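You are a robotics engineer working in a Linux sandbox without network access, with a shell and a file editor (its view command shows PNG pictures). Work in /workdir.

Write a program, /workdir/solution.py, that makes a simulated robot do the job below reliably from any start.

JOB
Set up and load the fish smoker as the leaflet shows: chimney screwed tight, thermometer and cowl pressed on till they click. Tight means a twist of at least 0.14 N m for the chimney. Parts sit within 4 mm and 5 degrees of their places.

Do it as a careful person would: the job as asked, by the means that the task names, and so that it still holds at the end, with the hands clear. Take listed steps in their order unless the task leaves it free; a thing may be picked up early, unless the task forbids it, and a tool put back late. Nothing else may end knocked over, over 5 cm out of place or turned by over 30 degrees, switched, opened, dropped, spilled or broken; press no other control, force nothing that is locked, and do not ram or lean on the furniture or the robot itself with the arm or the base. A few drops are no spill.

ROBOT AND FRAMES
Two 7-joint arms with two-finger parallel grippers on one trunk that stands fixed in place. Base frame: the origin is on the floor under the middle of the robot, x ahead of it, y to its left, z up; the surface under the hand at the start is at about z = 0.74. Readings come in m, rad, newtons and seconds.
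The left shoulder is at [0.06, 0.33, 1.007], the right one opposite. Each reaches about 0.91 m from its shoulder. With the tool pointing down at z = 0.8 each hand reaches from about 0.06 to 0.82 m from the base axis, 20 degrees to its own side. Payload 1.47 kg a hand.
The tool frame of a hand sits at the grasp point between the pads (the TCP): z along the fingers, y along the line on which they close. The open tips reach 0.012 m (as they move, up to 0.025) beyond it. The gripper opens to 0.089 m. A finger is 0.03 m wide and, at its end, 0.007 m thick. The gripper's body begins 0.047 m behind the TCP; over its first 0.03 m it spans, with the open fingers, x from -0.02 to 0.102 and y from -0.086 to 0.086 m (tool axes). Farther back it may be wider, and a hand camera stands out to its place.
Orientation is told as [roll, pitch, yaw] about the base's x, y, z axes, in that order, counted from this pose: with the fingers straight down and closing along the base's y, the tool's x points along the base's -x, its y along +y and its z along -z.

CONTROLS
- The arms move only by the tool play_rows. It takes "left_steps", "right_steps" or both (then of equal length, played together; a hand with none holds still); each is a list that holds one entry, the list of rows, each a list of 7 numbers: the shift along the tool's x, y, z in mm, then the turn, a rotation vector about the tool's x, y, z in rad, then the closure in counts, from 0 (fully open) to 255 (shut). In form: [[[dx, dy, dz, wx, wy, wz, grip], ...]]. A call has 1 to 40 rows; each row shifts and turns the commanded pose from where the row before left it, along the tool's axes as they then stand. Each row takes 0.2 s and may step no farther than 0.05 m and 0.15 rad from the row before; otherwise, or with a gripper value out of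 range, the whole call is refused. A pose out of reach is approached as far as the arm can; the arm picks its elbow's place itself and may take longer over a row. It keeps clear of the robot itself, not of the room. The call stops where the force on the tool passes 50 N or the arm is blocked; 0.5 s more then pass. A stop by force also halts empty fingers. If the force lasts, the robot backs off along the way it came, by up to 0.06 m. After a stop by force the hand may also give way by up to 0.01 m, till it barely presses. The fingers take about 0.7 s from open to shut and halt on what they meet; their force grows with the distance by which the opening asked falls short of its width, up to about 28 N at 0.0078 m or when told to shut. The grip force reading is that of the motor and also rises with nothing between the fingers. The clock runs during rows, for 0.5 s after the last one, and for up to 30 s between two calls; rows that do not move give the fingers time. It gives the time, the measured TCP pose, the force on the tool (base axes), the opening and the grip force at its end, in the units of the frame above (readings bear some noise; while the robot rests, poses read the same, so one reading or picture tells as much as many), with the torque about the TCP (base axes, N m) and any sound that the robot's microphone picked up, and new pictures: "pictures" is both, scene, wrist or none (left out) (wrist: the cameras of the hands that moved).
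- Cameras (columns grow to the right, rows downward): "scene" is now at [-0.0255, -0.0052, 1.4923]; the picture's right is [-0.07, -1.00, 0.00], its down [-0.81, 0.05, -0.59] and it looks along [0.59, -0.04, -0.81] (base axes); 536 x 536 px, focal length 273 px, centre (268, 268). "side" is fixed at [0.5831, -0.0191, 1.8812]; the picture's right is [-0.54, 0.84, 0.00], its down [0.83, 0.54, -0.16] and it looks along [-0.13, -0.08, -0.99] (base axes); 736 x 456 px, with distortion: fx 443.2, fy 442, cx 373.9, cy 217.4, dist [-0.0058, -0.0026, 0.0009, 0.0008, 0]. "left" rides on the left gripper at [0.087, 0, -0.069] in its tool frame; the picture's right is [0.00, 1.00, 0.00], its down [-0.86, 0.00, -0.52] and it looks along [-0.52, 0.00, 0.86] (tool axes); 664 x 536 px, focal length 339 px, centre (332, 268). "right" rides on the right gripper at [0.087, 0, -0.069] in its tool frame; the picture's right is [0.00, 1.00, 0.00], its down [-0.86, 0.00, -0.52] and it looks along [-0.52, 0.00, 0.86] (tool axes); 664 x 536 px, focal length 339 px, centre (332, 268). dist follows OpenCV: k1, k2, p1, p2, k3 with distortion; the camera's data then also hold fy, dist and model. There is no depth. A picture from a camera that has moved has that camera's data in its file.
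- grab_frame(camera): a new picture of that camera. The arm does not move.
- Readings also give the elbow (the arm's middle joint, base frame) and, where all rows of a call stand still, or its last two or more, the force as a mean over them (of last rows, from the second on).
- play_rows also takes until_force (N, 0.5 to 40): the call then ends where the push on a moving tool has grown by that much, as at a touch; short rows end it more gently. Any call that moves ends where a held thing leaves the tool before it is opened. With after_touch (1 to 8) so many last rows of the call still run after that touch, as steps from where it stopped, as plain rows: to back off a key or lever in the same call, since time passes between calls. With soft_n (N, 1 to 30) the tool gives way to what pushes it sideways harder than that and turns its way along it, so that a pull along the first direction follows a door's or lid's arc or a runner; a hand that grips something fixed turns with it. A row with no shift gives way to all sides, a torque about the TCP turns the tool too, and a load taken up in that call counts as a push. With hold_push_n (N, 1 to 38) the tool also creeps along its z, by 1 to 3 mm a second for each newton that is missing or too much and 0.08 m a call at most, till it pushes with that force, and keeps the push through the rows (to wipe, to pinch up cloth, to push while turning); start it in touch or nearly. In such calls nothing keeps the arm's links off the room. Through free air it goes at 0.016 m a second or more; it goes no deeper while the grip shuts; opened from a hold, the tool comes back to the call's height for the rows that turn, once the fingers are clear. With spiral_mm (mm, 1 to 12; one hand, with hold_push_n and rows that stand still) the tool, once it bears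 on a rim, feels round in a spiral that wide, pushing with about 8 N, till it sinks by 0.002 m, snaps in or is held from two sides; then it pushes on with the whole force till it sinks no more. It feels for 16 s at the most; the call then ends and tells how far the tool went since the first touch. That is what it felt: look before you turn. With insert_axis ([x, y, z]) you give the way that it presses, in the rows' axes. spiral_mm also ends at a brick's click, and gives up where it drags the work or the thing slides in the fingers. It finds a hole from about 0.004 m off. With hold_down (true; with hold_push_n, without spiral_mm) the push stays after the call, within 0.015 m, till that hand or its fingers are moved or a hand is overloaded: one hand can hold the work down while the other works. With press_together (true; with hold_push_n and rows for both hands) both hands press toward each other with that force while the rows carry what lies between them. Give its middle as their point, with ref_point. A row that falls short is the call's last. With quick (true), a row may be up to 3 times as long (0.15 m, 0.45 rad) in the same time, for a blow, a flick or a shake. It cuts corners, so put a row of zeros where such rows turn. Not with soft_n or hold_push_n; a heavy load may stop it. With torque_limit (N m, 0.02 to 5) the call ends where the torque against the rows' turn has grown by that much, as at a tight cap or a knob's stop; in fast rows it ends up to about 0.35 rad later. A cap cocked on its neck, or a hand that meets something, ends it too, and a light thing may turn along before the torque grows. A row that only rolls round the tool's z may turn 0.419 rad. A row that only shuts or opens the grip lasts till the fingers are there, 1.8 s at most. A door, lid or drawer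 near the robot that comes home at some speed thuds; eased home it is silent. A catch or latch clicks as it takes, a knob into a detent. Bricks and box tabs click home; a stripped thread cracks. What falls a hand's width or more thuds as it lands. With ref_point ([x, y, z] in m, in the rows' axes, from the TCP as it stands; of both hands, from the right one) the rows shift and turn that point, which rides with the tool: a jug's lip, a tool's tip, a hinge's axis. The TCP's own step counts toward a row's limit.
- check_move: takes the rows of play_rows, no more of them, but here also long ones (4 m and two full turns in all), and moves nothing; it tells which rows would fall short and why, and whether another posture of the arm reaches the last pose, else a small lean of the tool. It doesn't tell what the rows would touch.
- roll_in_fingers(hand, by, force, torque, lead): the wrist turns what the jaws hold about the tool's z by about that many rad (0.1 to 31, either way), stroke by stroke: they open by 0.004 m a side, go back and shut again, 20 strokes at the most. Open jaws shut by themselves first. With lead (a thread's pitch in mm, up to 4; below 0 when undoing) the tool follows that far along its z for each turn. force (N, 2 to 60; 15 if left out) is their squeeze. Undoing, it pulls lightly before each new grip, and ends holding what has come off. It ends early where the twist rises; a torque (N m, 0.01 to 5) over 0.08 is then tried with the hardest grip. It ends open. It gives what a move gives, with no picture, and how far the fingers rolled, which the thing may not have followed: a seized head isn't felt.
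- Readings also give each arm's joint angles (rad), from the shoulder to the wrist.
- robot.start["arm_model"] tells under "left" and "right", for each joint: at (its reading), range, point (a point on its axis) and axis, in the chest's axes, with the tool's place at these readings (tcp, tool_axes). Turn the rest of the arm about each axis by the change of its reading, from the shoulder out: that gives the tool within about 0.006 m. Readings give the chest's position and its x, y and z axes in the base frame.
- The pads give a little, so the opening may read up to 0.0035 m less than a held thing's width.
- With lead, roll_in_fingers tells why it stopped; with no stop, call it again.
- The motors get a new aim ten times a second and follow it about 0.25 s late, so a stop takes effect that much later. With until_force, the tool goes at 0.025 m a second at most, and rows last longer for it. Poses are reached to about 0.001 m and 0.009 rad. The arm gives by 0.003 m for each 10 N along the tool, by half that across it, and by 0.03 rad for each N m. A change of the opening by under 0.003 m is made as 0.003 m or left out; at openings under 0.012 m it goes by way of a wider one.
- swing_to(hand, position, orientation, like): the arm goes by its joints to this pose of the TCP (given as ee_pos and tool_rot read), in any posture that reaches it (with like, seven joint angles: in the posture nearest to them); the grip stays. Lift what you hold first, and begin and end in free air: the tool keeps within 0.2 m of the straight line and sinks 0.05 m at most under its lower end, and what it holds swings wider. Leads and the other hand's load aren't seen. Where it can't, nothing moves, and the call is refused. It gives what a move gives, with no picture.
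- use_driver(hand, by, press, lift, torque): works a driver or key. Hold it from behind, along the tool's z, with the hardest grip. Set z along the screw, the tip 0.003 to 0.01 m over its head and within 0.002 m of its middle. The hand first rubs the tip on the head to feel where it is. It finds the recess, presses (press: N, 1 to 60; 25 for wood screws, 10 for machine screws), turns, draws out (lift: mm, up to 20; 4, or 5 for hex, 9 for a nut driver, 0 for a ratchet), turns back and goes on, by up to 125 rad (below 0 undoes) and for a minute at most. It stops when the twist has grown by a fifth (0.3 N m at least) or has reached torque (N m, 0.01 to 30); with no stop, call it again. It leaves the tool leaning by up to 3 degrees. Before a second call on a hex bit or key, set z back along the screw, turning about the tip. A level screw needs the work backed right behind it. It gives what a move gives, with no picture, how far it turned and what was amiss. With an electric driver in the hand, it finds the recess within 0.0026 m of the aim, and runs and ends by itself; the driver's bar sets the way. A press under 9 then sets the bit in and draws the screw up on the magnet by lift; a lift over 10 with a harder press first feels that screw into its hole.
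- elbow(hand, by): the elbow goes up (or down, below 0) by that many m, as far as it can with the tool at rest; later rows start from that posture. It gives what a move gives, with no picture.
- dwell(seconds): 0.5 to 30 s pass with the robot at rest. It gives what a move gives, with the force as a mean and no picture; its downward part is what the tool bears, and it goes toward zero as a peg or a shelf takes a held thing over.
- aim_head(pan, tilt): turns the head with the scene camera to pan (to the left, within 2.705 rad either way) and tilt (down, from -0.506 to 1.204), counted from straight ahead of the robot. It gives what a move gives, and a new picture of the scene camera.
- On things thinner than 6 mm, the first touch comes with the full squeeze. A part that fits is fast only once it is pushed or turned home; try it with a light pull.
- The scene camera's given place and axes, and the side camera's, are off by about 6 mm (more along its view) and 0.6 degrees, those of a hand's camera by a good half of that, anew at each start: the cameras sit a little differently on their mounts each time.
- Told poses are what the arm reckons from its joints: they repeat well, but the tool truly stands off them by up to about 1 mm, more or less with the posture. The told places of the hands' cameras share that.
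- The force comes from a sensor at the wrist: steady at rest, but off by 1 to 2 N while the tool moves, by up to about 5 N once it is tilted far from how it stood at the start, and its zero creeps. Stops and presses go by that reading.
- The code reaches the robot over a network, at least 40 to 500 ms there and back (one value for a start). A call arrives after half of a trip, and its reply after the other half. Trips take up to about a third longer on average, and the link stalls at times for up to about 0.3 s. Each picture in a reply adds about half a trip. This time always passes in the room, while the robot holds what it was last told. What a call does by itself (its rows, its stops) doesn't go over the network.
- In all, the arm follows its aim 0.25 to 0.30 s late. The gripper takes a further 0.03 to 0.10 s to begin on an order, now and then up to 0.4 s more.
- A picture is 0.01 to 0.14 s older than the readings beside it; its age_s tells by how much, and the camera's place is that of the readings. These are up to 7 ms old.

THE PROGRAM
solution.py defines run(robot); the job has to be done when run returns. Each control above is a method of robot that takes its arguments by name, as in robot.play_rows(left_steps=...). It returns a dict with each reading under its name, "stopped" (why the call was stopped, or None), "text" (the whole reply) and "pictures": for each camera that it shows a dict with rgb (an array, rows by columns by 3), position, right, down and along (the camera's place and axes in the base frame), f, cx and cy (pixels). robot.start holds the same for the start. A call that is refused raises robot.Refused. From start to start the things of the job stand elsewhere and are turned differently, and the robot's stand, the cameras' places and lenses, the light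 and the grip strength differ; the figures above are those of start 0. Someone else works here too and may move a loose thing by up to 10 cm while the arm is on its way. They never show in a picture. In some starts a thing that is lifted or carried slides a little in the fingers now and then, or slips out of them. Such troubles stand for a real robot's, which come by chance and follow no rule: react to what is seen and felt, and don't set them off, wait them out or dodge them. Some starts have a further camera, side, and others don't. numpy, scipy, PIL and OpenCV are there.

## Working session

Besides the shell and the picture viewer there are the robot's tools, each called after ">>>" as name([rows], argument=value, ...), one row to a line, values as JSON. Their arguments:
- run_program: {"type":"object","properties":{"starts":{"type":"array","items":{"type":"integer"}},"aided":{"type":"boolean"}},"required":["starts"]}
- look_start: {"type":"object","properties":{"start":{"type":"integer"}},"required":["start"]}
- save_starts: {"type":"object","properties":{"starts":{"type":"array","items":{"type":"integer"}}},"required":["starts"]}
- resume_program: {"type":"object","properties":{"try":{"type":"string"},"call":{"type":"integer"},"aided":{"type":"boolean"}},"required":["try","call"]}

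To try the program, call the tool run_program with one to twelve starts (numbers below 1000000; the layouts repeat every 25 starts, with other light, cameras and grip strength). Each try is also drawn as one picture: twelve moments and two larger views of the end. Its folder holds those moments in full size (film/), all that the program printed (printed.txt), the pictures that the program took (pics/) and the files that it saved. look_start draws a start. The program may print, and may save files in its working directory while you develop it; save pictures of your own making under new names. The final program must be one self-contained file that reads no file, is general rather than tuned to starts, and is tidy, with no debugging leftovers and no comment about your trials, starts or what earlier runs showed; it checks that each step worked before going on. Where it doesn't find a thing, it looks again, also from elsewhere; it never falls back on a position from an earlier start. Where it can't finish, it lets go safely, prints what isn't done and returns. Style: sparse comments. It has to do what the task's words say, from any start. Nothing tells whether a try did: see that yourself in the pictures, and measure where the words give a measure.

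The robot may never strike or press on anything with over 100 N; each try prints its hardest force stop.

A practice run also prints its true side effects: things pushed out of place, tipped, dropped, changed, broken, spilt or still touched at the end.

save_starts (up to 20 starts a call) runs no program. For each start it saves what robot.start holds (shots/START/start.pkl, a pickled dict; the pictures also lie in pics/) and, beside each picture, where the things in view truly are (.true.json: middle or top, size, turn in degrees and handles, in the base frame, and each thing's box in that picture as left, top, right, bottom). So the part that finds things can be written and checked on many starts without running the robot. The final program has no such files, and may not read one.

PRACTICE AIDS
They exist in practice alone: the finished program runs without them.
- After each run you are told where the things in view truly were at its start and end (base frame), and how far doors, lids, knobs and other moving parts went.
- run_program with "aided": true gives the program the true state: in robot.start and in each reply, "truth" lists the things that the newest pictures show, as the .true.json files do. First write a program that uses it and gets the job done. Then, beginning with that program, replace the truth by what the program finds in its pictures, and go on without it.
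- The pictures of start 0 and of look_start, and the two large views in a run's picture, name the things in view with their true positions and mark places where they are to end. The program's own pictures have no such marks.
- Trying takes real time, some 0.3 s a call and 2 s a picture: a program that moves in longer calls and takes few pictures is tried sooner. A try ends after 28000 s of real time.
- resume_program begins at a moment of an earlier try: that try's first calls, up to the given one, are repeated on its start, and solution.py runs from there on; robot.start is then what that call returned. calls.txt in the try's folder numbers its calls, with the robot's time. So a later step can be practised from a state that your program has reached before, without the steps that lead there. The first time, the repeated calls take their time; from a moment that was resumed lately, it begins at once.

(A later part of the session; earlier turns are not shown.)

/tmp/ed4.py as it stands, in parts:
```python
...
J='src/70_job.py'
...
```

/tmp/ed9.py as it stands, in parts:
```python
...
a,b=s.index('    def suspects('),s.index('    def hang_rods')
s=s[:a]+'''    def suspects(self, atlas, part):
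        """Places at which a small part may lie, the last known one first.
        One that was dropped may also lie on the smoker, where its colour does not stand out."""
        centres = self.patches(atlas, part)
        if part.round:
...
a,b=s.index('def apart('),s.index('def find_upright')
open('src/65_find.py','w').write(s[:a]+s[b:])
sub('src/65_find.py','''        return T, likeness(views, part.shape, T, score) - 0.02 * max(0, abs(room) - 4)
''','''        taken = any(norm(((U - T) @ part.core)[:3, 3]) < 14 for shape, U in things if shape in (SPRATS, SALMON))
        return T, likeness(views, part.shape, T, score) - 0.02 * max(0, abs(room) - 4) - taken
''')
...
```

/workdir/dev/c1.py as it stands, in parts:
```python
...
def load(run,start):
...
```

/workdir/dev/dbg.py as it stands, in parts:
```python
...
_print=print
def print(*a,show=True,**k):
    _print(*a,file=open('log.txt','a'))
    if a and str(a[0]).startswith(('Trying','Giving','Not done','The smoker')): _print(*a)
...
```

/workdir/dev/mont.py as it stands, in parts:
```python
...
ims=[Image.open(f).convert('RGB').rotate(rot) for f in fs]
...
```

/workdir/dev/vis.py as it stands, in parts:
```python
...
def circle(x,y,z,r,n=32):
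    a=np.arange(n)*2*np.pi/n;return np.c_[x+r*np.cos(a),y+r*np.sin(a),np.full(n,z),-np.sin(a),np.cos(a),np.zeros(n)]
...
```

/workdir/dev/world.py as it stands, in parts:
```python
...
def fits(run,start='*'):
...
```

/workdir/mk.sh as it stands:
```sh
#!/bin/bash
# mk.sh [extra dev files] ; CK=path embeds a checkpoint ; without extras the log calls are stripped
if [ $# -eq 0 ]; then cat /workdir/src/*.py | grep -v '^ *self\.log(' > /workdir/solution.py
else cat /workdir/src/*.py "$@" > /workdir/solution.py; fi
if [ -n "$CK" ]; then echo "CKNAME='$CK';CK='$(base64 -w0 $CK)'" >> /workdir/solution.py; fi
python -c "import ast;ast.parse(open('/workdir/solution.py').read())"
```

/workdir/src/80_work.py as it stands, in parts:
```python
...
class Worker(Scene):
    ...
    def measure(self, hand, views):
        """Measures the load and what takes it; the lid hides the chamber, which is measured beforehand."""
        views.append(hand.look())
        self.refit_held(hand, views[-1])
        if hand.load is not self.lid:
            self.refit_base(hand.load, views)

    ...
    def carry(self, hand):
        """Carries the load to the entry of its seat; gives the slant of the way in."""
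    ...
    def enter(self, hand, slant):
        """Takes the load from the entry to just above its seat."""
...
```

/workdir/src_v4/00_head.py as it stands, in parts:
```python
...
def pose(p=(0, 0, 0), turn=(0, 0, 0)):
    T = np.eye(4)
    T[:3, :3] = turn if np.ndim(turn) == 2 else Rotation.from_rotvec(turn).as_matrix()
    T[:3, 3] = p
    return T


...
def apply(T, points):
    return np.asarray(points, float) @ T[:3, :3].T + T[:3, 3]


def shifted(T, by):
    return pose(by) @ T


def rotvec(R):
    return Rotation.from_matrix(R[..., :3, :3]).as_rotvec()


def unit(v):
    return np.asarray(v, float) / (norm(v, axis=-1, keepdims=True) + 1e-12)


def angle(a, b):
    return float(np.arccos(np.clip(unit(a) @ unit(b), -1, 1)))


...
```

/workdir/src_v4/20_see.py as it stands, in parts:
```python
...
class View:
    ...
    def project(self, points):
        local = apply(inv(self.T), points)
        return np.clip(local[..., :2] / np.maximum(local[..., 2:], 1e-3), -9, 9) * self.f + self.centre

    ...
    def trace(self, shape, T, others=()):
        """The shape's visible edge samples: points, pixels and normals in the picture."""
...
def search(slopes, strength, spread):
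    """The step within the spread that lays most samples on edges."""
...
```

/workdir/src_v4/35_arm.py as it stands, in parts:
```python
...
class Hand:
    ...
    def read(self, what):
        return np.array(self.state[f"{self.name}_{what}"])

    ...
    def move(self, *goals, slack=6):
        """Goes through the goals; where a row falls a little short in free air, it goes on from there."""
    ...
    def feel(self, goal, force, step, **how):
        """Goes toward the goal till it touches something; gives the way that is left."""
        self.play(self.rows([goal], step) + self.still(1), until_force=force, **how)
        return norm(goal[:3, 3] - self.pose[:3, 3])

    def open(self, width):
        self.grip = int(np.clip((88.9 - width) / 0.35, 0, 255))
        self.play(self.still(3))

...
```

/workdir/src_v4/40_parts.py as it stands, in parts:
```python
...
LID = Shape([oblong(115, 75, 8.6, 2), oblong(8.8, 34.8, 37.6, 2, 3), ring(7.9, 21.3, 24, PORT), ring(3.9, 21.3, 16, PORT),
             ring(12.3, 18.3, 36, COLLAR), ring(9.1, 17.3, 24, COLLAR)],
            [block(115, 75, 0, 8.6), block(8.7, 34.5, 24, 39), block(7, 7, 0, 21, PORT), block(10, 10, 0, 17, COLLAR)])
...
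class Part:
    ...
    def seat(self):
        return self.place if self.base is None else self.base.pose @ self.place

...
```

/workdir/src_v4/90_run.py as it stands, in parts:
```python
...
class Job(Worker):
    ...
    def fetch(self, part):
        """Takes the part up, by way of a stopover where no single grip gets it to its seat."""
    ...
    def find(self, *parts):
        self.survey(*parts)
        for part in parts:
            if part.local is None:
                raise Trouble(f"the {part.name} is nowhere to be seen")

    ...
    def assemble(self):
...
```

```bash
cd /workdir; grep -n -B14 -A14 'left the tool' runs/037_start131/log.txt | cut -c1-170; echo; grep -n -B12 -A6 'Trying' runs/037_start126/log.txt | cut -c1-170
```

```text
77-484/243 51 fit sprat [ 0.9 -2.4 -2.5  0.6  0.7 -0.1] 0.67
78-489/247 52 glance sprat [ 0.5 -0.1  0.4  0.3 -0.3 -0. ] 0.7
79-495/250 grip sprat left 5.9 27.2 short -0.3 lean 15 [-0.5 -0.7 -0.1] [-0.2  0.2  0.4  2.2 -0.3  0.5  0.5]
80-500/253 53 held sprat [-0.   0.4  0.   0.1  0.  -0.4] 0.53
81-500/253 54 fit chamber [ 0.2  0.8 -1.9  0.2  0.1 -0.4] 0.62
82-508/256 55 held sprat [ 0.1  0.3  0.6  0.1 -0.3  0.3] 0.59
83-508/256 56 fit chamber [ 0.6 -0.5 -1.7  0.1 -0.3 -0.1] 0.56
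84-513/258 down sprat [-0.3 -0.3 -0.5] [-0.34, -0.16, 0.21] [-0.2  0.2  0.7] stopped in row 17 (left hand): the force
85-518/263 57 fit chamber [-0.4  0.5 -1.9  0.3  0.1  0.1] 0.54
86-518/263 58 fit sprat [-0.8  0.1 -0.2  0.3  0.4 -0.3] 0.58
87-518/263 misfit sprat [0.9 0.2 0.5]
88-527/269 59 fit sprat [ 1.3 -2.5 -2.2  0.5  0.6 -0.2] 0.64
89-532/273 60 glance sprat [-0.1 -0.1  0.6  0.3 -0.4  0. ] 0.66
90-538/276 grip sprat left 5.9 27.8 short -0.2 lean 1 [-0.4 -0.2  0. ] [-0.1  0.3  0.3  2.  -0.1  0.9  0.2]
91:Trying again: the left hand was held up: stopped in row 5 (left hand): the held thing left the tool; the commanded pose is now the measured one.
92-583/306 locate chamber (array([ 563.9, -114.2,  781.8]), 180) 0.46
93-583/306 locate rod (array([588.2, 169.8, 738.5]), -88) 0.51
94-583/306 locate board (array([ 349. , -139.9,  735.8]), -88) 0.71
95-583/306 locate lid (array([ 430.9, -463. ,  743.2]), -90) 0.59
96-621/320 61 study sprat (array([582.8, 269.8, 835.6]), [0.0, 0.01, 1.0]) 0.69
97-639/327 62 fit sprat [ 0.4  0.1  0.6 -0.8 -1.3 -0.1] 0.65
98-644/331 63 glance sprat [-0.3 -0.2  0.2 -0.   0.4  0. ] 0.64
99-650/334 grip sprat left 5.9 27.1 short -0.2 lean 1 [ 0.  -0.1  0.2] [-0.2  0.3  0.3  2.  -0.1  0.9  0.3]
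100-656/337 64 held sprat [ 0.   0.  -4.5  0.2 -0.  -0.3] 0.57
101-656/337 65 fit chamber [-0.2 -0.5 -1.9  0.1  0.1 -0.1] 0.64
102-662/340 66 held sprat [ 0.   0.1  0.1  0.  -0.1  0.1] 0.51
103-662/340 67 fit chamber [ 0.5  0.4 -1.4  0.3 -0.   0. ] 0.6
104-668/342 down sprat [ 0.4 -0.9  0.7] [-0.25, 0.2, 0.04] [-0.1 -0.2  0.3] stopped in row 16 (left hand): the force
105-673/347 68 fit chamber [ 0.3  0.  -1.6  0.2 -0.   0. ] 0.54
--
134-799/424 89 held lid [ 0.1  0.6  0.   0.1 -0.1 -0. ] 0.62
135-803/427 90 held lid [ 0.1  0.1 -0.  -0.   0.  -0.1] 0.61
136-808/429 down lid [0.5 0.2 0.4] [0.09, -0.02, 0.11] [-0.4 -0.6 -2.7] stopped in row 15 (right hand): the forc
137-813/434 91 fit lid [-0.1 -0.1 -1.3  0.  -0.2  0.1] 0.63
138-813/434 misfit lid [ 0.8 -0.9  0.3]
139-853/460 locate lid (array([ 564.1, -114.2,  911.9]), 180) 0.57
140-853/460 locate rod (array([588.2, 169.9, 737.7]), -88) 0.35
141-853/460 locate board (array([ 349.5, -140.1,  735.9]), -88) 0.69
142-912/475 92 study chimney (array([ 336.2, -136.8,  766.7]), [-0.95, -0.31, 0.02]) 0.64
143-971/490 93 study thermometer (array([352.8,  -3.1, 766.2]), [-0.0, 0.38, -0.92]) 0.57
144-1006/503 94 study cowl (array([ 351.8, -207.4,  763.5]), [-0.01, -0.0, 1.0]) 0.64
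145-1028/511 95 fit chimney [-0.  -0.1 -0.2 -0.4 -0.2  0. ] 0.54
146-1036/515 96 glance chimney [-0.1  0.3 -0.4  0.4  0.   0. ] 0.51
147-1042/518 grip chimney left 34.7 27.5 short -0.1 lean 14 [-0.2  0.3 -0.2] [ 0.8  0.5  0.4  1.9 -0.6  0.8 -1.3]
148:Trying again: the left hand was held up: stopped in row 6 (left hand): the held thing left the tool; the commanded pose is now the measured one.
149-1089/548 locate lid (array([ 564.1, -113.8,  912.1]), 180) 0.59
150-1089/548 locate rod (array([588.2, 170.2, 737.8]), -88) 0.36
151-1089/548 locate board (array([ 348.8, -139.9,  734.9]), -88) 0.74
152-1149/563 97 study chimney (array([ 358.6, -146.1,  778.6]), [0.94, 0.03, -0.34]) 0.1
153-1178/575 98 study chimney (array([ 665.8, -108.8,  900.8]), [-0.97, -0.08, 0.25]) 0.17
154-1216/590 99 study chimney (array([275. ,  -5.7, 758. ]), [0.95, -0.01, 0.3]) 0.12
155-1244/602 100 study chimney (array([ 665.8, -119.7,  898.1]), [1.0, -0.0, 0.03]) 0.17
156-1336/638 101 study chimney (array([ 665.9, -113.7,  896.3]), [1.0, 0.0, 0.01]) 0.2
157-1378/658 102 study chimney (array([ 274.3, -173. ,  770.6]), [0.83, 0.02, 0.56]) 0.1
158-1405/669 103 study chimney (array([272.9, -66.2, 769.6]), [-0.84, -0.02, -0.54]) 0.13
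159-1429/679 104 study chimney (array([ 291.4, -213.9,  758.8]), [-0.95, 0.06, -0.31]) 0.11
160-1527/717 105 study chimney (array([279.3,   6.5, 776.7]), [0.0, 0.75, 0.66]) 0.07
161-1561/731 106 study chimney (array([ 462.9, -120.3,  906.6]), [-0.99, 0.0, 0.13]) 0.17
162-1597/747 107 study chimney (array([ 307.4, -209.3,  787.5]), [-0.95, -0.03, 0.32]) 0.02

167-1305/532 111 fit lid [ 0.2 -0.  -0.8  0.2 -0.2 -0. ] 0.45
168-1311/534 down thermometer [-0.1 -0.  28.6] [-0.17, -0.15, -0.01] [ 0.1 -1.2  0.8] stopped in row 15 (right hand): the forc
169-1312/536 112 held thermometer [ 0.1  0.5  0.   0.1 -0.  -0.1] 0.45
170-1312/536 113 fit lid [-0.2 -0.2 -0.8  0.1 -0.2  0.1] 0.46
171-1318/538 down thermometer [ 0.   0.1 28.6] [0.09, -0.35, -0.09] [-0.5 -0.9  1.1] stopped in row 15 (right hand): the forc
172-1320/540 114 held thermometer [-0.2 -0.8  0.  -0.1  0.1  0.1] 0.46
173-1320/540 115 fit lid [ 0.   0.2 -0.9  0.1 -0.2 -0. ] 0.46
174-1325/542 down thermometer [-0.2 -0.  28.6] [0.16, -0.09, -0.05] [-0.7 -1.2  1.3] stopped in row 14 (right hand): the forc
175-1327/544 116 held thermometer [ 0.1  0.4  0.1  0.1 -0.   0. ] 0.46
176-1327/544 117 fit lid [-0.1  0.1 -0.8  0.2 -0.2 -0.1] 0.46
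177-1335/546 down thermometer [ 0.2  0.2 16.8] [0.09, -0.17, 0.14] [-0.4 -1.2  0.7] stopped in row 25 (right hand): the forc
178-1357/553 down thermometer [ -0.5   3.8 -12.3] [1.06, -0.19, -0.18] [ 3.8  0.7 17.4] 
179:Trying again: the thermometer does not click.
180-1406/581 locate lid (array([ 655.2, -206.1,  913.9]), -170) 0.43
181-1406/581 locate rod (array([682. , 105.4, 736.9]), -94) 0.35
182-1406/581 locate board (array([ 474.2, -196.3,  738.2]), -88) 0.6
183-1456/591 118 study thermometer (array([ 744.6, -179.9,  920.4]), [0.98, 0.17, 0.12]) 0.4
184-1486/603 119 study thermometer (array([ 710.6, -244.2,  934.9]), [0.86, 0.18, 0.47]) 0.58
185-1506/610 120 fit thermometer [-0.8  0.3  0.7  0.7  0.2 -0. ] 0.51
```

View /workdir/runs/037_start131/film.png

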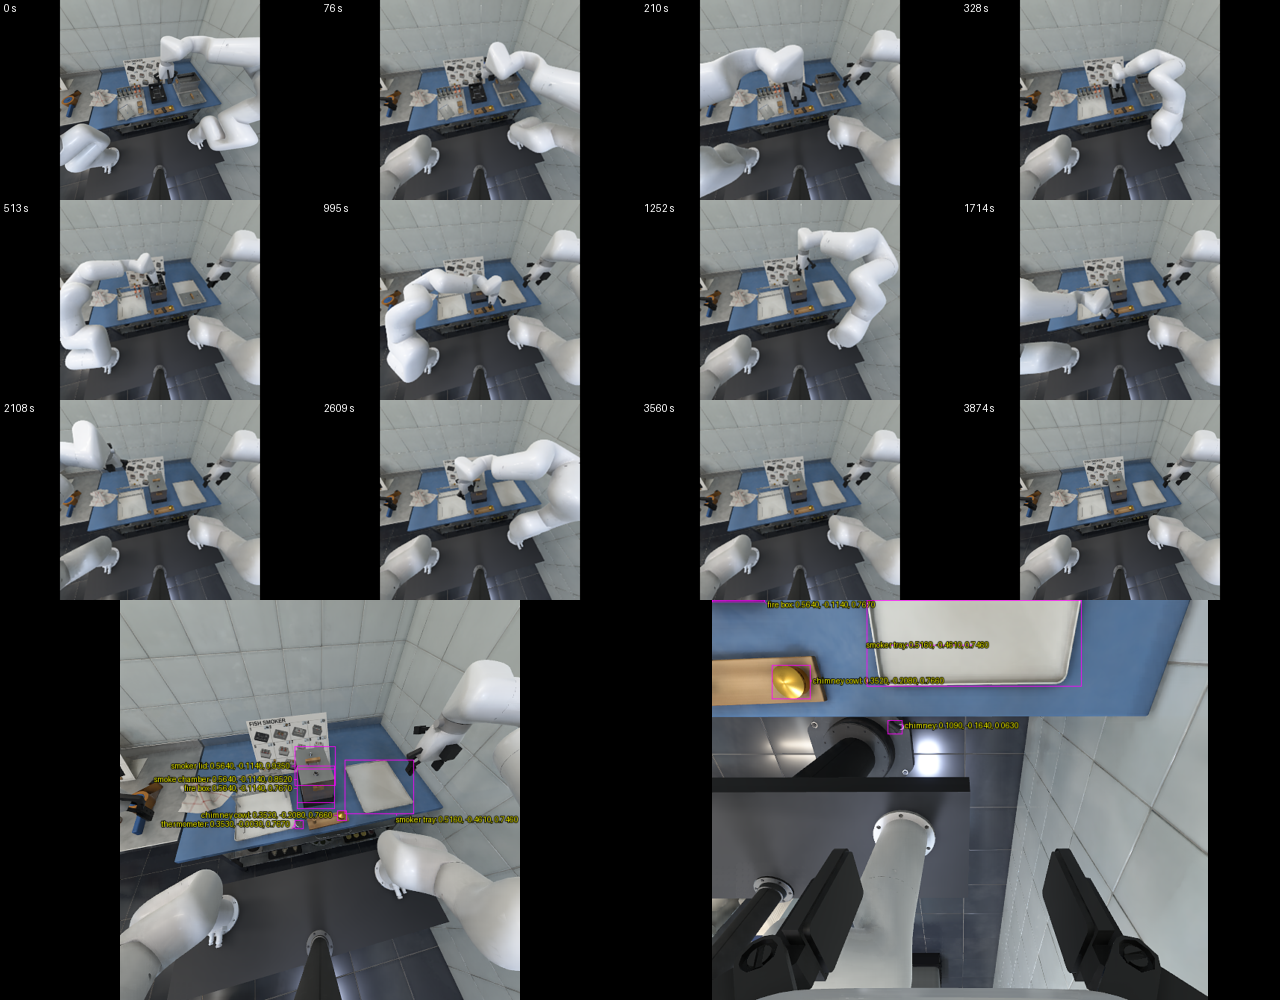

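```bash
cd /workdir && python dev/tx.py 37 131 517 521 | cut -c1-330; sed -n 150,200p runs/037_start126/log.txt | cut -c1-150; ls -la --time-style=full-iso runs/037_*/log.txt
```

```text
517 play_ l [0.3509,-0.133,0.7855] [0.024,-0.244,0.302] [-0.2,0.3,-0.1] 0.044 
518 play_ l [0.3508,-0.133,0.7856] [0.024,-0.244,0.302] [-0.2,0.3,-0.2] 0.0347 
519 play_ l [0.3544,-0.1289,0.9026] [-0.021,-0.149,0.553] [-0.2,0.3,0.0] 0.0  stopped in row 6 (left hand): the held thing left the tool; the commanded pose is now the 
521 play_ l [0.3542,-0.1291,0.9026] [-0.021,-0.149,0.552] [-0.4,0.2,0.1] 0.0428 
1243/498 twist chimney 0.16
1244/499 twist chimney 0.27
1257/507 100 fit thermometer [ 0.2 -0.2 -0.4  0.   0.   0. ] 0.61
1263/511 101 glance thermometer [ 0.9 -0.2  0.1 -0.4 -0.3  0. ] 0.58
1270/514 grip thermometer right 38.0 27.0 short -0.4 lean 17 [-0.2  0.  -0.2] [ 0.5  0.3  0.3  2.4 -0.8  0.4  2. ]
1277/517 102 held thermometer [-0.6 -2.6 -0.6 -1.5 -0.  -0.4] 0.48
1277/517 103 fit lid [ 2.1  1.2  0.5  0.2 -0.2 -0.5] 0.49
1281/520 104 held thermometer [-0.  -0.3 -0.  -0.1 -0.   0.1] 0.5
1281/520 105 fit lid [-1.2 -2.7 -0.7  0.1 -0.2  0. ] 0.46
1288/522 down thermometer [-0.2  0.6 18.6] [0.45, -0.3, 0.13] [-0.8  0.4  1.2] stopped in row 22 (right hand): the forc
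1290/524 106 held thermometer [-1.2 -4.6 -1.7  0.7  0.2  0.6] 0.46
1290/524 107 fit lid [ 0.1 -0.3 -0.5  0.2 -0.2  0.1] 0.44
1296/526 down thermometer [ 0.7  0.2 28.5] [-0.11, 0.08, -0.19] [ 0.  -1.1  0.9] stopped in row 14 (right hand): the forc
1297/528 108 held thermometer [-0.1 -0.3 -0.  -0.1 -0.3 -0.6] 0.47
1297/528 109 fit lid [-0.3 -0.1 -0.4  0.1 -0.1 -0.1] 0.47
1303/530 down thermometer [ 0.2  0.1 28.1] [0.2, -0.15, 0.34] [-0.2 -1.3  0.6] stopped in row 14 (right hand): the forc
1305/532 110 held thermometer [-0.1 -0.5  0.  -0.   0.1  0.2] 0.47
1305/532 111 fit lid [ 0.2 -0.  -0.8  0.2 -0.2 -0. ] 0.45
1311/534 down thermometer [-0.1 -0.  28.6] [-0.17, -0.15, -0.01] [ 0.1 -1.2  0.8] stopped in row 15 (right hand): the forc
1312/536 112 held thermometer [ 0.1  0.5  0.   0.1 -0.  -0.1] 0.45
1312/536 113 fit lid [-0.2 -0.2 -0.8  0.1 -0.2  0.1] 0.46
1318/538 down thermometer [ 0.   0.1 28.6] [0.09, -0.35, -0.09] [-0.5 -0.9  1.1] stopped in row 15 (right hand): the forc
1320/540 114 held thermometer [-0.2 -0.8  0.  -0.1  0.1  0.1] 0.46
1320/540 115 fit lid [ 0.   0.2 -0.9  0.1 -0.2 -0. ] 0.46
1325/542 down thermometer [-0.2 -0.  28.6] [0.16, -0.09, -0.05] [-0.7 -1.2  1.3] stopped in row 14 (right hand): the forc
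1327/544 116 held thermometer [ 0.1  0.4  0.1  0.1 -0.   0. ] 0.46
1327/544 117 fit lid [-0.1  0.1 -0.8  0.2 -0.2 -0.1] 0.46
1335/546 down thermometer [ 0.2  0.2 16.8] [0.09, -0.17, 0.14] [-0.4 -1.2  0.7] stopped in row 25 (right hand): the forc
1357/553 down thermometer [ -0.5   3.8 -12.3] [1.06, -0.19, -0.18] [ 3.8  0.7 17.4] 
Trying again: the thermometer does not click.
1406/581 locate lid (array([ 655.2, -206.1,  913.9]), -170) 0.43
1406/581 locate rod (array([682. , 105.4, 736.9]), -94) 0.35
1406/581 locate board (array([ 474.2, -196.3,  738.2]), -88) 0.6
1456/591 118 study thermometer (array([ 744.6, -179.9,  920.4]), [0.98, 0.17, 0.12]) 0.4
1486/603 119 study thermometer (array([ 710.6, -244.2,  934.9]), [0.86, 0.18, 0.47]) 0.58
1506/610 120 fit thermometer [-0.8  0.3  0.7  0.7  0.2 -0. ] 0.51
1512/614 121 glance thermometer [ 1.4 -0.  -0.7  0.1 -0.9 -0. ] 0.5
1519/617 grip thermometer right 37.7 26.5 short -0.1 lean 13 [-0.7 -0.4 -0.4] [ 0.1  0.5  0.1  1.4 -0.1  1.   0.1]
1585/651 locate lid (array([ 655.1, -206.2,  914.9]), -170) 0.41
1585/651 locate rod (array([682.4, 105.2, 736.7]), -94) 0.36
1585/651 locate board (array([ 472.3, -196.4,  738. ]), -87) 0.59
1640/663 122 study thermometer (array([ 713.7, -244.1,  934.8]), [-0.09, 0.88, 0.47]) 0.66
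1652/668 123 fit thermometer [ 0.1  0.2 -0.1  0.2  0.3  0. ] 0.47
1658/672 124 glance thermometer [ 0.4 -0.3  0.4  0.1  0.6 -0. ] 0.41
1665/675 grip thermometer right 37.7 26.7 short -0.5 lean 22 [-0.5  0.1 -0.7] [ 0.5  0.5 -0.3  1.4 -0.2  1.   2. ]
1670/678 125 held thermometer [-0.5 -1.4 -0.6  0.7  0.2  0.5] 0.45
1670/678 126 fit lid [ 2.1  4.2  1.5  0.3 -0.1 -0.1] 0.51
1674/681 127 held thermometer [-0.1 -0.6 -0.  -0.4  0.5  0.7] 0.42
1674/681 128 fit lid [-2.1 -4.  -0.6  0.  -0.2  0.3] 0.45
1683/683 down thermometer [-0.2  0.7 10.3] [0.39, -0.23, -0.1] [-0.3  0.3  1.5] stopped in row 30 (right hand): the forc
1702/689 down thermometer [0.5 0.4 2. ] [0.36, 0.76, 0.15] [-1.5 -0.6  1.6] stopped in row 39 (right hand): the forc
-rw-r--r-- 1 agent agent 12418 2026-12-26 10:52:34.545064558 +0000 runs/037_start125/log.txt
-rw-r--r-- 1 agent agent 14675 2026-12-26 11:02:36.433089945 +0000 runs/037_start126/log.txt
-rw-r--r-- 1 agent agent 11764 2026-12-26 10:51:26.193061675 +0000 runs/037_start127/log.txt
-rw-r--r-- 1 agent agent 11737 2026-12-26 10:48:49.489055065 +0000 runs/037_start128/log.txt
-rw-r--r-- 1 agent agent 11722 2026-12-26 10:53:06.261065896 +0000 runs/037_start129/log.txt
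-rw-r--r-- 1 agent agent 12791 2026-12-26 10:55:23.333071677 +0000 runs/037_start130/log.txt
-rw-r--r-- 1 agent agent 16091 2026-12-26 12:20:29.829287061 +0000 runs/037_start131/log.txt
```

```bash
cd /workdir && for d in runs/02[89]_* runs/03[4-7]*; do if [ -f $d/log.txt ]; then echo -n "$(basename $d) "; grep -E 'down thermometer|grip thermometer|Trying.*therm' $d/log.txt | python -c "
import sys,re
o=[]
for l in sys.stdin:
    if 'grip' in l: o.append('G'+l.split()[3][0]+re.search(r'lean (\d+)',l).group(1)+'/'+l.split()[4])
    elif 'Trying' in l: o.append('T')
    else: o.append(re.search(r'\[(.*?)\]',l).group(1).split()[2])
print(' '.join(o))"; fi; done; ls runs/037_start126/*therm*
```

```text
028_start76 Gr18/37.6 10.3 1.7
028_start82 
028_start83 Gr0/37.2 12.2 1.5
028_start84 Gl1/4.1 Gr94/37.7 12. 2.
028_start87 Gl31/38.1 13.4 2.4
028_start88 Gr15/3.5 T Gr15/3.5 T Gr15/3.5 T Gr15/3.8 T Gr2/3.5 T Gr15/3.5
028_start99 T Gl22/37.6 33.9 34.3 33.8 34.1 34.2 21.6 -12.6 -12.6 T
029_start102 Gl32/4.1 Gr92/37.7 12.6 2.4
029_start104 Gl1/38.1 10.6 2.
029_start105 Gr12/37.6 Gr31/37.6 11.1 2.3
029_start107 Gr17/37.6 11.2 2.4
029_start113 
029_start121 Gl18/38.0 11.9 1.4
029_start124 Gl22/37.6 Gl32/38.0 11.3 2.2
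034_start100 Gl39/3.8 Gr92/37.8 12.1 2.
034_start103 Gr1/37.6 11.9 1.6
034_start106 Gl21/4.0 Gr94/37.6 11.7 2.1
034_start110 Gr1/37.2 11. 2.
034_start111 Gr1/37.5 11.4 1.8
034_start114 Gl30/4.1 Gr70/37.6 12.1 1.5
034_start115 Gr1/37.4 12. 1.6
035_start116 Gr0/37.7 11.1 1.8
035_start117 Gl1/4.0 Gr93/37.4 12.9 1.9
035_start118 Gl31/4.0 Gr93/37.9 12.2 Gr15/37.6 11.1 1.8
035_start119 Gr30/38.0 11. 2.5
035_start120 Gr1/37.4 10.8 1.8
035_start122 Gr32/3.8 Gl84/37.4 12.2 1.7
035_start123 Gl32/4.0 Gr63/38.0 12.3 1.8
036_start101 Gr16/37.6 11.2 1.9
036_start108 Gr0/38.0 12.4 1.8
036_start109 Gl1/3.9 Gr93/37.5 12.8 1.9
036_start112 Gr15/37.6 27.8 28.4 28.3 31.4 20.7 31.7 23.3 Gl1/37.6 Gl17/37.6 27.1 26.3 12.8 1.9
036_start143 
036_start148 Gl32/4.1 Gr63/37.9 10.9 2.5
036_start149 Gl17/37.8 Gr20/37.8 11.5 1.9
037_start125 Gl39/4.0 Gr91/37.6 12.6 2.
037_start126 Gr17/38.0 18.6 28.5 28.1 28.6 28.6 28.6 16.8 -12.3 T Gr13/37.7 Gr22/37.7 10.3 2.
037_start127 Gl31/4.1 Gr92/37.7 12.1 2.
037_start128 Gr1/38.1 27.6 11.7 1.9
037_start129 Gl2/37.6 11.5 1.8
037_start130 Gl6/37.6 Gl27/37.6 Gr18/38.1 11. 1.8
037_start131 
runs/037_start126/ck_690_thermometer.pkl
runs/037_start126/f002_study_thermometer.jpg
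runs/037_start126/f090_study_thermometer.jpg
runs/037_start126/f100_fit_thermometer.jpg
runs/037_start126/f101_glance_thermometer.jpg
runs/037_start126/f102_held_thermometer.jpg
runs/037_start126/f104_held_thermometer.jpg
runs/037_start126/f106_held_thermometer.jpg
runs/037_start126/f108_held_thermometer.jpg
runs/037_start126/f110_held_thermometer.jpg
runs/037_start126/f112_held_thermometer.jpg
runs/037_start126/f114_held_thermometer.jpg
runs/037_start126/f116_held_thermometer.jpg
runs/037_start126/f118_study_thermometer.jpg
runs/037_start126/f119_study_thermometer.jpg
runs/037_start126/f120_fit_thermometer.jpg
runs/037_start126/f121_glance_thermometer.jpg
runs/037_start126/f122_study_thermometer.jpg
runs/037_start126/f123_fit_thermometer.jpg
runs/037_start126/f124_glance_thermometer.jpg
runs/037_start126/f125_held_thermometer.jpg
runs/037_start126/f127_held_thermometer.jpg
```

```bash
cd /workdir && cat dev/mont.py; cat > dev/th1.py <<'E'
from world import *
import sys
run,start=int(sys.argv[1]),int(sys.argv[2]);F=fits(run,start);ims=[]
for n in map(int,sys.argv[3:]):
    f=F[n];v=f['views'][-1];L=F[n+1] if F[n+1]['name']=='smoker lid' else None
    c=v.project(apply(f['T'],[(0,0,-8)]))[0];s=4;x0,y0=int(c[0]-70),int(c[1]-80)
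    im=cv2.resize(v.rgb[y0:y0+150,x0:x0+140],None,fx=s,fy=s,interpolation=cv2.INTER_CUBIC)
    for sh,T,col in ((f['shape'],f['T'],(255,0,0)),)+(((LID,L['T'],(0,255,0)),) if L else ()):
        for q in v.trace(sh,T,[])[1]: cv2.circle(im,tuple(np.round(((q-[x0,y0]+.5)*s-.5)*8).astype(int)),8,col,-1,cv2.LINE_AA,3)
    ims.append(im)
cv2.imwrite('/tmp/a.png',np.vstack([np.hstack(ims[i:i+3]) for i in range(0,len(ims),3)])[:,:,::-1])
E
cd dev && python th1.py 37 126 104 106 108 112 116 127
```

```text
import sys,glob
from PIL import Image, ImageDraw
# usage: mont.py out cols scale rot files...
out,cols,sc,rot=sys.argv[1],int(sys.argv[2]),float(sys.argv[3]),int(sys.argv[4])
fs=sys.argv[5:]
ims=[Image.open(f).convert('RGB').rotate(rot) for f in fs]
w=int(max(i.width for i in ims)*sc);h=int(max(i.height for i in ims)*sc)
W=Image.new('RGB',(w*cols,h*((len(ims)+cols-1)//cols)))
for i,im in enumerate(ims):
    im=im.resize((int(im.width*sc),int(im.height*sc)),Image.LANCZOS)
    ImageDraw.Draw(im).text((3,3),fs[i].split('/')[-1],fill=(255,255,0))
    W.paste(im,((i%cols)*w,(i//cols)*h))
W.save(out)
```

View /tmp/a.png

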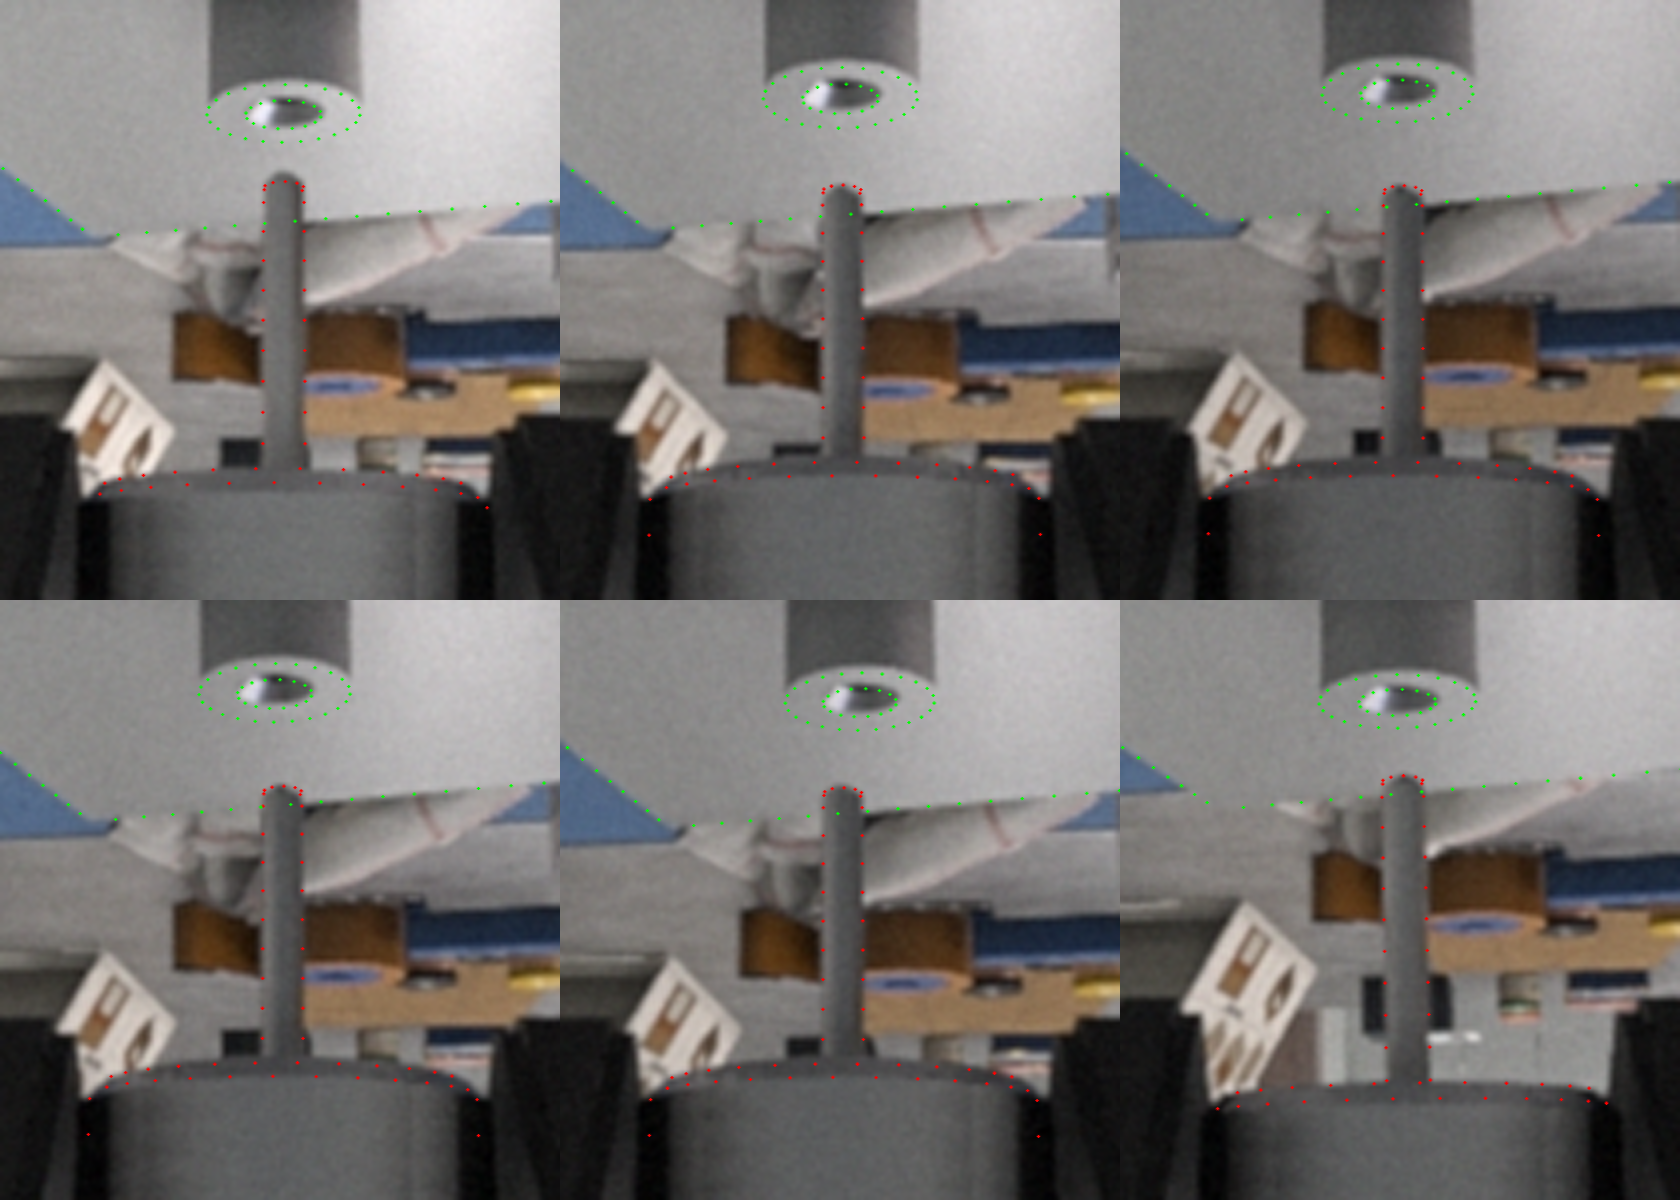

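```bash
cd /workdir && ls runs/037_start126/ck* runs/036_start112/ck* | grep -E 'chimney|survey|therm'; python - <<'E'
import json,glob
f=sorted(glob.glob('/workdir/shots/0/pics/*.true.json'))[0]
d=json.load(open(f));print(type(d));print(json.dumps(d)[:300])
import re
s=json.dumps(d);i=s.find('thermometer');print(s[i-50:i+400])
E
grep -n "def truth" -A12 dev/d.py; grep -n truth dev/drop.py | head
cat > dev/thx.py <<'E'
def _truth(hand):
    r=hand.robot.grab_frame(camera=hand.name);t=r.get('truth')
    L=[u for u in (t if isinstance(t,list) else sum(t.values(),[])) if 'thermo' in u['name']] if t else []
    return [(np.array(u['centre'])*1000,u.get('tilt'),u.get('yaw')) for u in L]
def _x(J):
    part=J.thermometer;hand=J.fetch(part);views=[]
    slant=J.carry(hand);J.measure(hand,views);J.enter(hand,slant);J.measure(hand,views)
    aim=part.seat@inv(part.local);v=unit((aim@hand.mount)[:3,2]*[1,1,0])
    _print('view',v.round(2).tolist(),'seat',part.seat[:3,3],'lean',np.degrees(angle(aim[:3,2],-Z)).round())
    for off,force,how in TRIALS:
        a=shifted(aim,off*v);hand.move(shifted(a,36*Z))
        try: t0=_truth(hand)
        except Exception as e: t0=repr(e)
        hand.feel(shifted(a,-6*Z),force,1.2,**how);d=hand.pose[:3,3]-aim[:3,3]
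        try: t1=_truth(hand)
        except Exception as e: t1=repr(e)
        _print(off,force,how,'along',round(d@v,1),'z',round(d[2],1),'turn',np.degrees(rotvec(hand.pose@inv(aim))),hand.read('force'),t0,t1)
        hand.move(shifted(hand.pose,(38-d[2])*Z))
Job.assemble=_x
Job.run=lambda J:J.assemble()
E
echo "TRIALS=[(0,10,dict(soft_n=1)),(2,10,dict(soft_n=1)),(-2,10,dict(soft_n=1)),(0,10,dict(soft_n=2)),(0,10,{})]" > dev/thy.py
```

```text
runs/036_start112/ck_069_survey.pkl
runs/036_start112/ck_451_survey.pkl
runs/036_start112/ck_502_chimney.pkl
runs/036_start112/ck_604_survey.pkl
runs/036_start112/ck_660_survey.pkl
runs/036_start112/ck_703_thermometer.pkl
runs/036_start112/ck_734_chimney_cowl.pkl
runs/037_start126/ck_074_survey.pkl
runs/037_start126/ck_449_survey.pkl
runs/037_start126/ck_501_chimney.pkl
runs/037_start126/ck_603_survey.pkl
runs/037_start126/ck_663_survey.pkl
runs/037_start126/ck_690_thermometer.pkl
runs/037_start126/ck_717_chimney_cowl.pkl
<class 'dict'>
{"time_s": 0.0, "things": [{"name": "fire box", "centre": [0.561, -0.093, 0.767], "size": [0.238, 0.158, 0.055], "yaw": -97.0, "tilt": 0, "foot_top_z": [0.74, 0.795], "box": [0, 202, 205, 350]}, {"name": "drip plate", "centre": [0.417, 0.32, 0.766], "size": [0.15, 0.1, 0.026], "yaw": 142.0, "tilt": 
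ilt": 0, "foot_top_z": [0.744, 0.784]}, {"name": "thermometer", "centre": [0.46, 0.034, 0.767], "size": [0.038, 0.038, 0.044], "yaw": 42.0, "tilt": 157, "foot_top_z": [0.737, 0.798], "box": [166, 179, 210, 215]}, {"name": "chimney", "centre": [0.324, -0.076, 0.757], "size": [0.036, 0.034, 0.052], "yaw": -18.0, "tilt": 89, "foot_top_z": [0.734, 0.78], "box": [0, 25, 75, 86]}, {"name": "chimney cowl", "centre": [0.338, -0.155, 0.762], "size": [0.04
84:def truth(s):
85-    out={}
86-    for c in ('side','scene','left','right'):
87-        f=f'/workdir/shots/{s}/pics/000_{c}.true.json'
88-        if os.path.exists(f):
89-            for t in json.load(open(f))['things']:
90-                l=out.setdefault(t['name'],[])
91-                if not any(t['centre']==u['centre'] for u in l): l.append(t)
92-    return out
15:    T=J.state.get('truth') or []
17:        if u['name']==p.name and (p.local is None or norm(np.array(u['centre'])*1000-p.pose[:3,3])<45): print('   truth',u['name'],u['centre'],'yaw',u['yaw'],'tilt',u.get('tilt'))
27:    r=h.robot.grab_frame(camera=h.name);h.state['truth']=r.get('truth');return r['pictures'][h.name],h.pose
```

```bash
cd /workdir && CK=runs/037_start126/ck_501_chimney.pkl ./mk.sh dev/dbg.py dev/thx.py dev/thy.py
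```

```text
(no output)
```

>>> resume_program(try="037_start126", call=501, aided=true)

```text
start 126: the program ran to its end; ended at 1325 s after 44 calls; force stops 0; side effects: fs gauge is still touched; picture: runs/038_start126/film.png
truly, at the start (base frame, m): fire box middle [0.656, -0.205, 0.767], turned 10.0 degrees; drip plate middle [0.523, 0.17, 0.764], turned -94.0 degrees; smoke chamber middle [0.686, -0.482, 0.811], turned -87.0 degrees; wood chip pan middle [0.472, 0.038, 0.755], turned -94.0 degrees; wood chip pan middle [0.553, 0.033, 0.755], turned -94.0 degrees; sprat rod middle [0.691, 0.206, 0.81], turned -94.0 degrees; salmon rod middle [0.679, 0.043, 0.814], turned -94.0 degrees; sprat rod middle [0.688, 0.165, 0.81], turned -94.0 degrees; sprat rod middle [0.685, 0.125, 0.81], turned -94.0 degrees; salmon rod middle [0.677, 0.002, 0.814], turned -94.0 degrees; sprat rod middle [0.682, 0.084, 0.81], turned -94.0 degrees; smoker lid middle [0.515, -0.492, 0.764], turned -87.0 degrees; thermometer middle [0.428, -0.04, 0.752], turned 89.0 degrees; chimney middle [0.431, -0.184, 0.763], turned -122.0 degrees; chimney cowl middle [0.474, -0.265, 0.766], turned -88.0 degrees; fittings holder middle [0.472, -0.197, 0.763], turned -88.0 degrees
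truly, at the end (base frame, m): fire box middle [0.656, -0.205, 0.767], turned 10.0 degrees; drip plate middle [0.656, -0.206, 0.791], turned -170.0 degrees; smoke chamber middle [0.655, -0.206, 0.852], turned -170.0 degrees; wood chip pan middle [0.625, -0.21, 0.76], turned -169.0 degrees; wood chip pan middle [0.686, -0.2, 0.76], turned -170.0 degrees; sprat rod middle [0.577, -0.222, 0.86], turned -170.0 degrees; salmon rod middle [0.702, -0.198, 0.864], turned 10.0 degrees; sprat rod middle [0.639, -0.209, 0.86], turned 10.0 degrees; sprat rod middle [0.671, -0.204, 0.86], turned 10.0 degrees; salmon rod middle [0.607, -0.215, 0.864], turned 10.0 degrees; sprat rod middle [0.733, -0.192, 0.86], turned 10.0 degrees; smoker lid middle [0.654, -0.206, 0.935], turned -170.0 degrees; thermometer middle [0.717, -0.198, 0.966], turned 46.0 degrees; chimney middle [0.587, -0.218, 0.95], turned 78.0 degrees; chimney cowl middle [0.474, -0.265, 0.766], turned -88.0 degrees; fish smoker leaflet middle [0.921, -0.183, 0.873], turned -86.0 degrees
view [0.09, 1.0, -0.0] seat [ 717.5 -194.6  927.2] lean 43.0
0 10 {'soft_n': 1} along 2.4 z 10.6 turn [ 0.2 -1.  -0.2] [ 0.7 -0.8  0.9] [(array([ 717., -198.,  964.]), 2, 46.0)] [(array([ 717., -195.,  938.]), 1, 46.0)]
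2 10 {'soft_n': 1} along 1.9 z 10.3 turn [ 0.6 -0.4  0.1] [-0.2 -0.5  0.9] [(array([ 717., -196.,  964.]), 1, 46.0)] [(array([ 717., -196.,  938.]), 0, 46.0)]
-2 10 {'soft_n': 1} along -2.2 z 30.0 turn [ 0.4 -0.   0.1] [-0.4 -0.6  1.1] [(array([ 717., -200.,  963.]), 1, 46.0)] [(array([ 717., -200.,  958.]), 1, 46.0)]
0 10 {'soft_n': 2} along -0.2 z 30.3 turn [ 0.2 -0.2 -0.1] [ 0.1 -1.   0.4] [(array([ 718., -198.,  964.]), 1, 46.0)] [(array([ 717., -198.,  958.]), 1, 46.0)]
0 10 {} along 0.2 z 30.2 turn [-0.3 -0.   0.1] [-0.2 -0.7  0.9] [(array([ 717., -198.,  963.]), 1, 46.0)] [(array([ 717., -198.,  958.]), 2, 46.0)]
```

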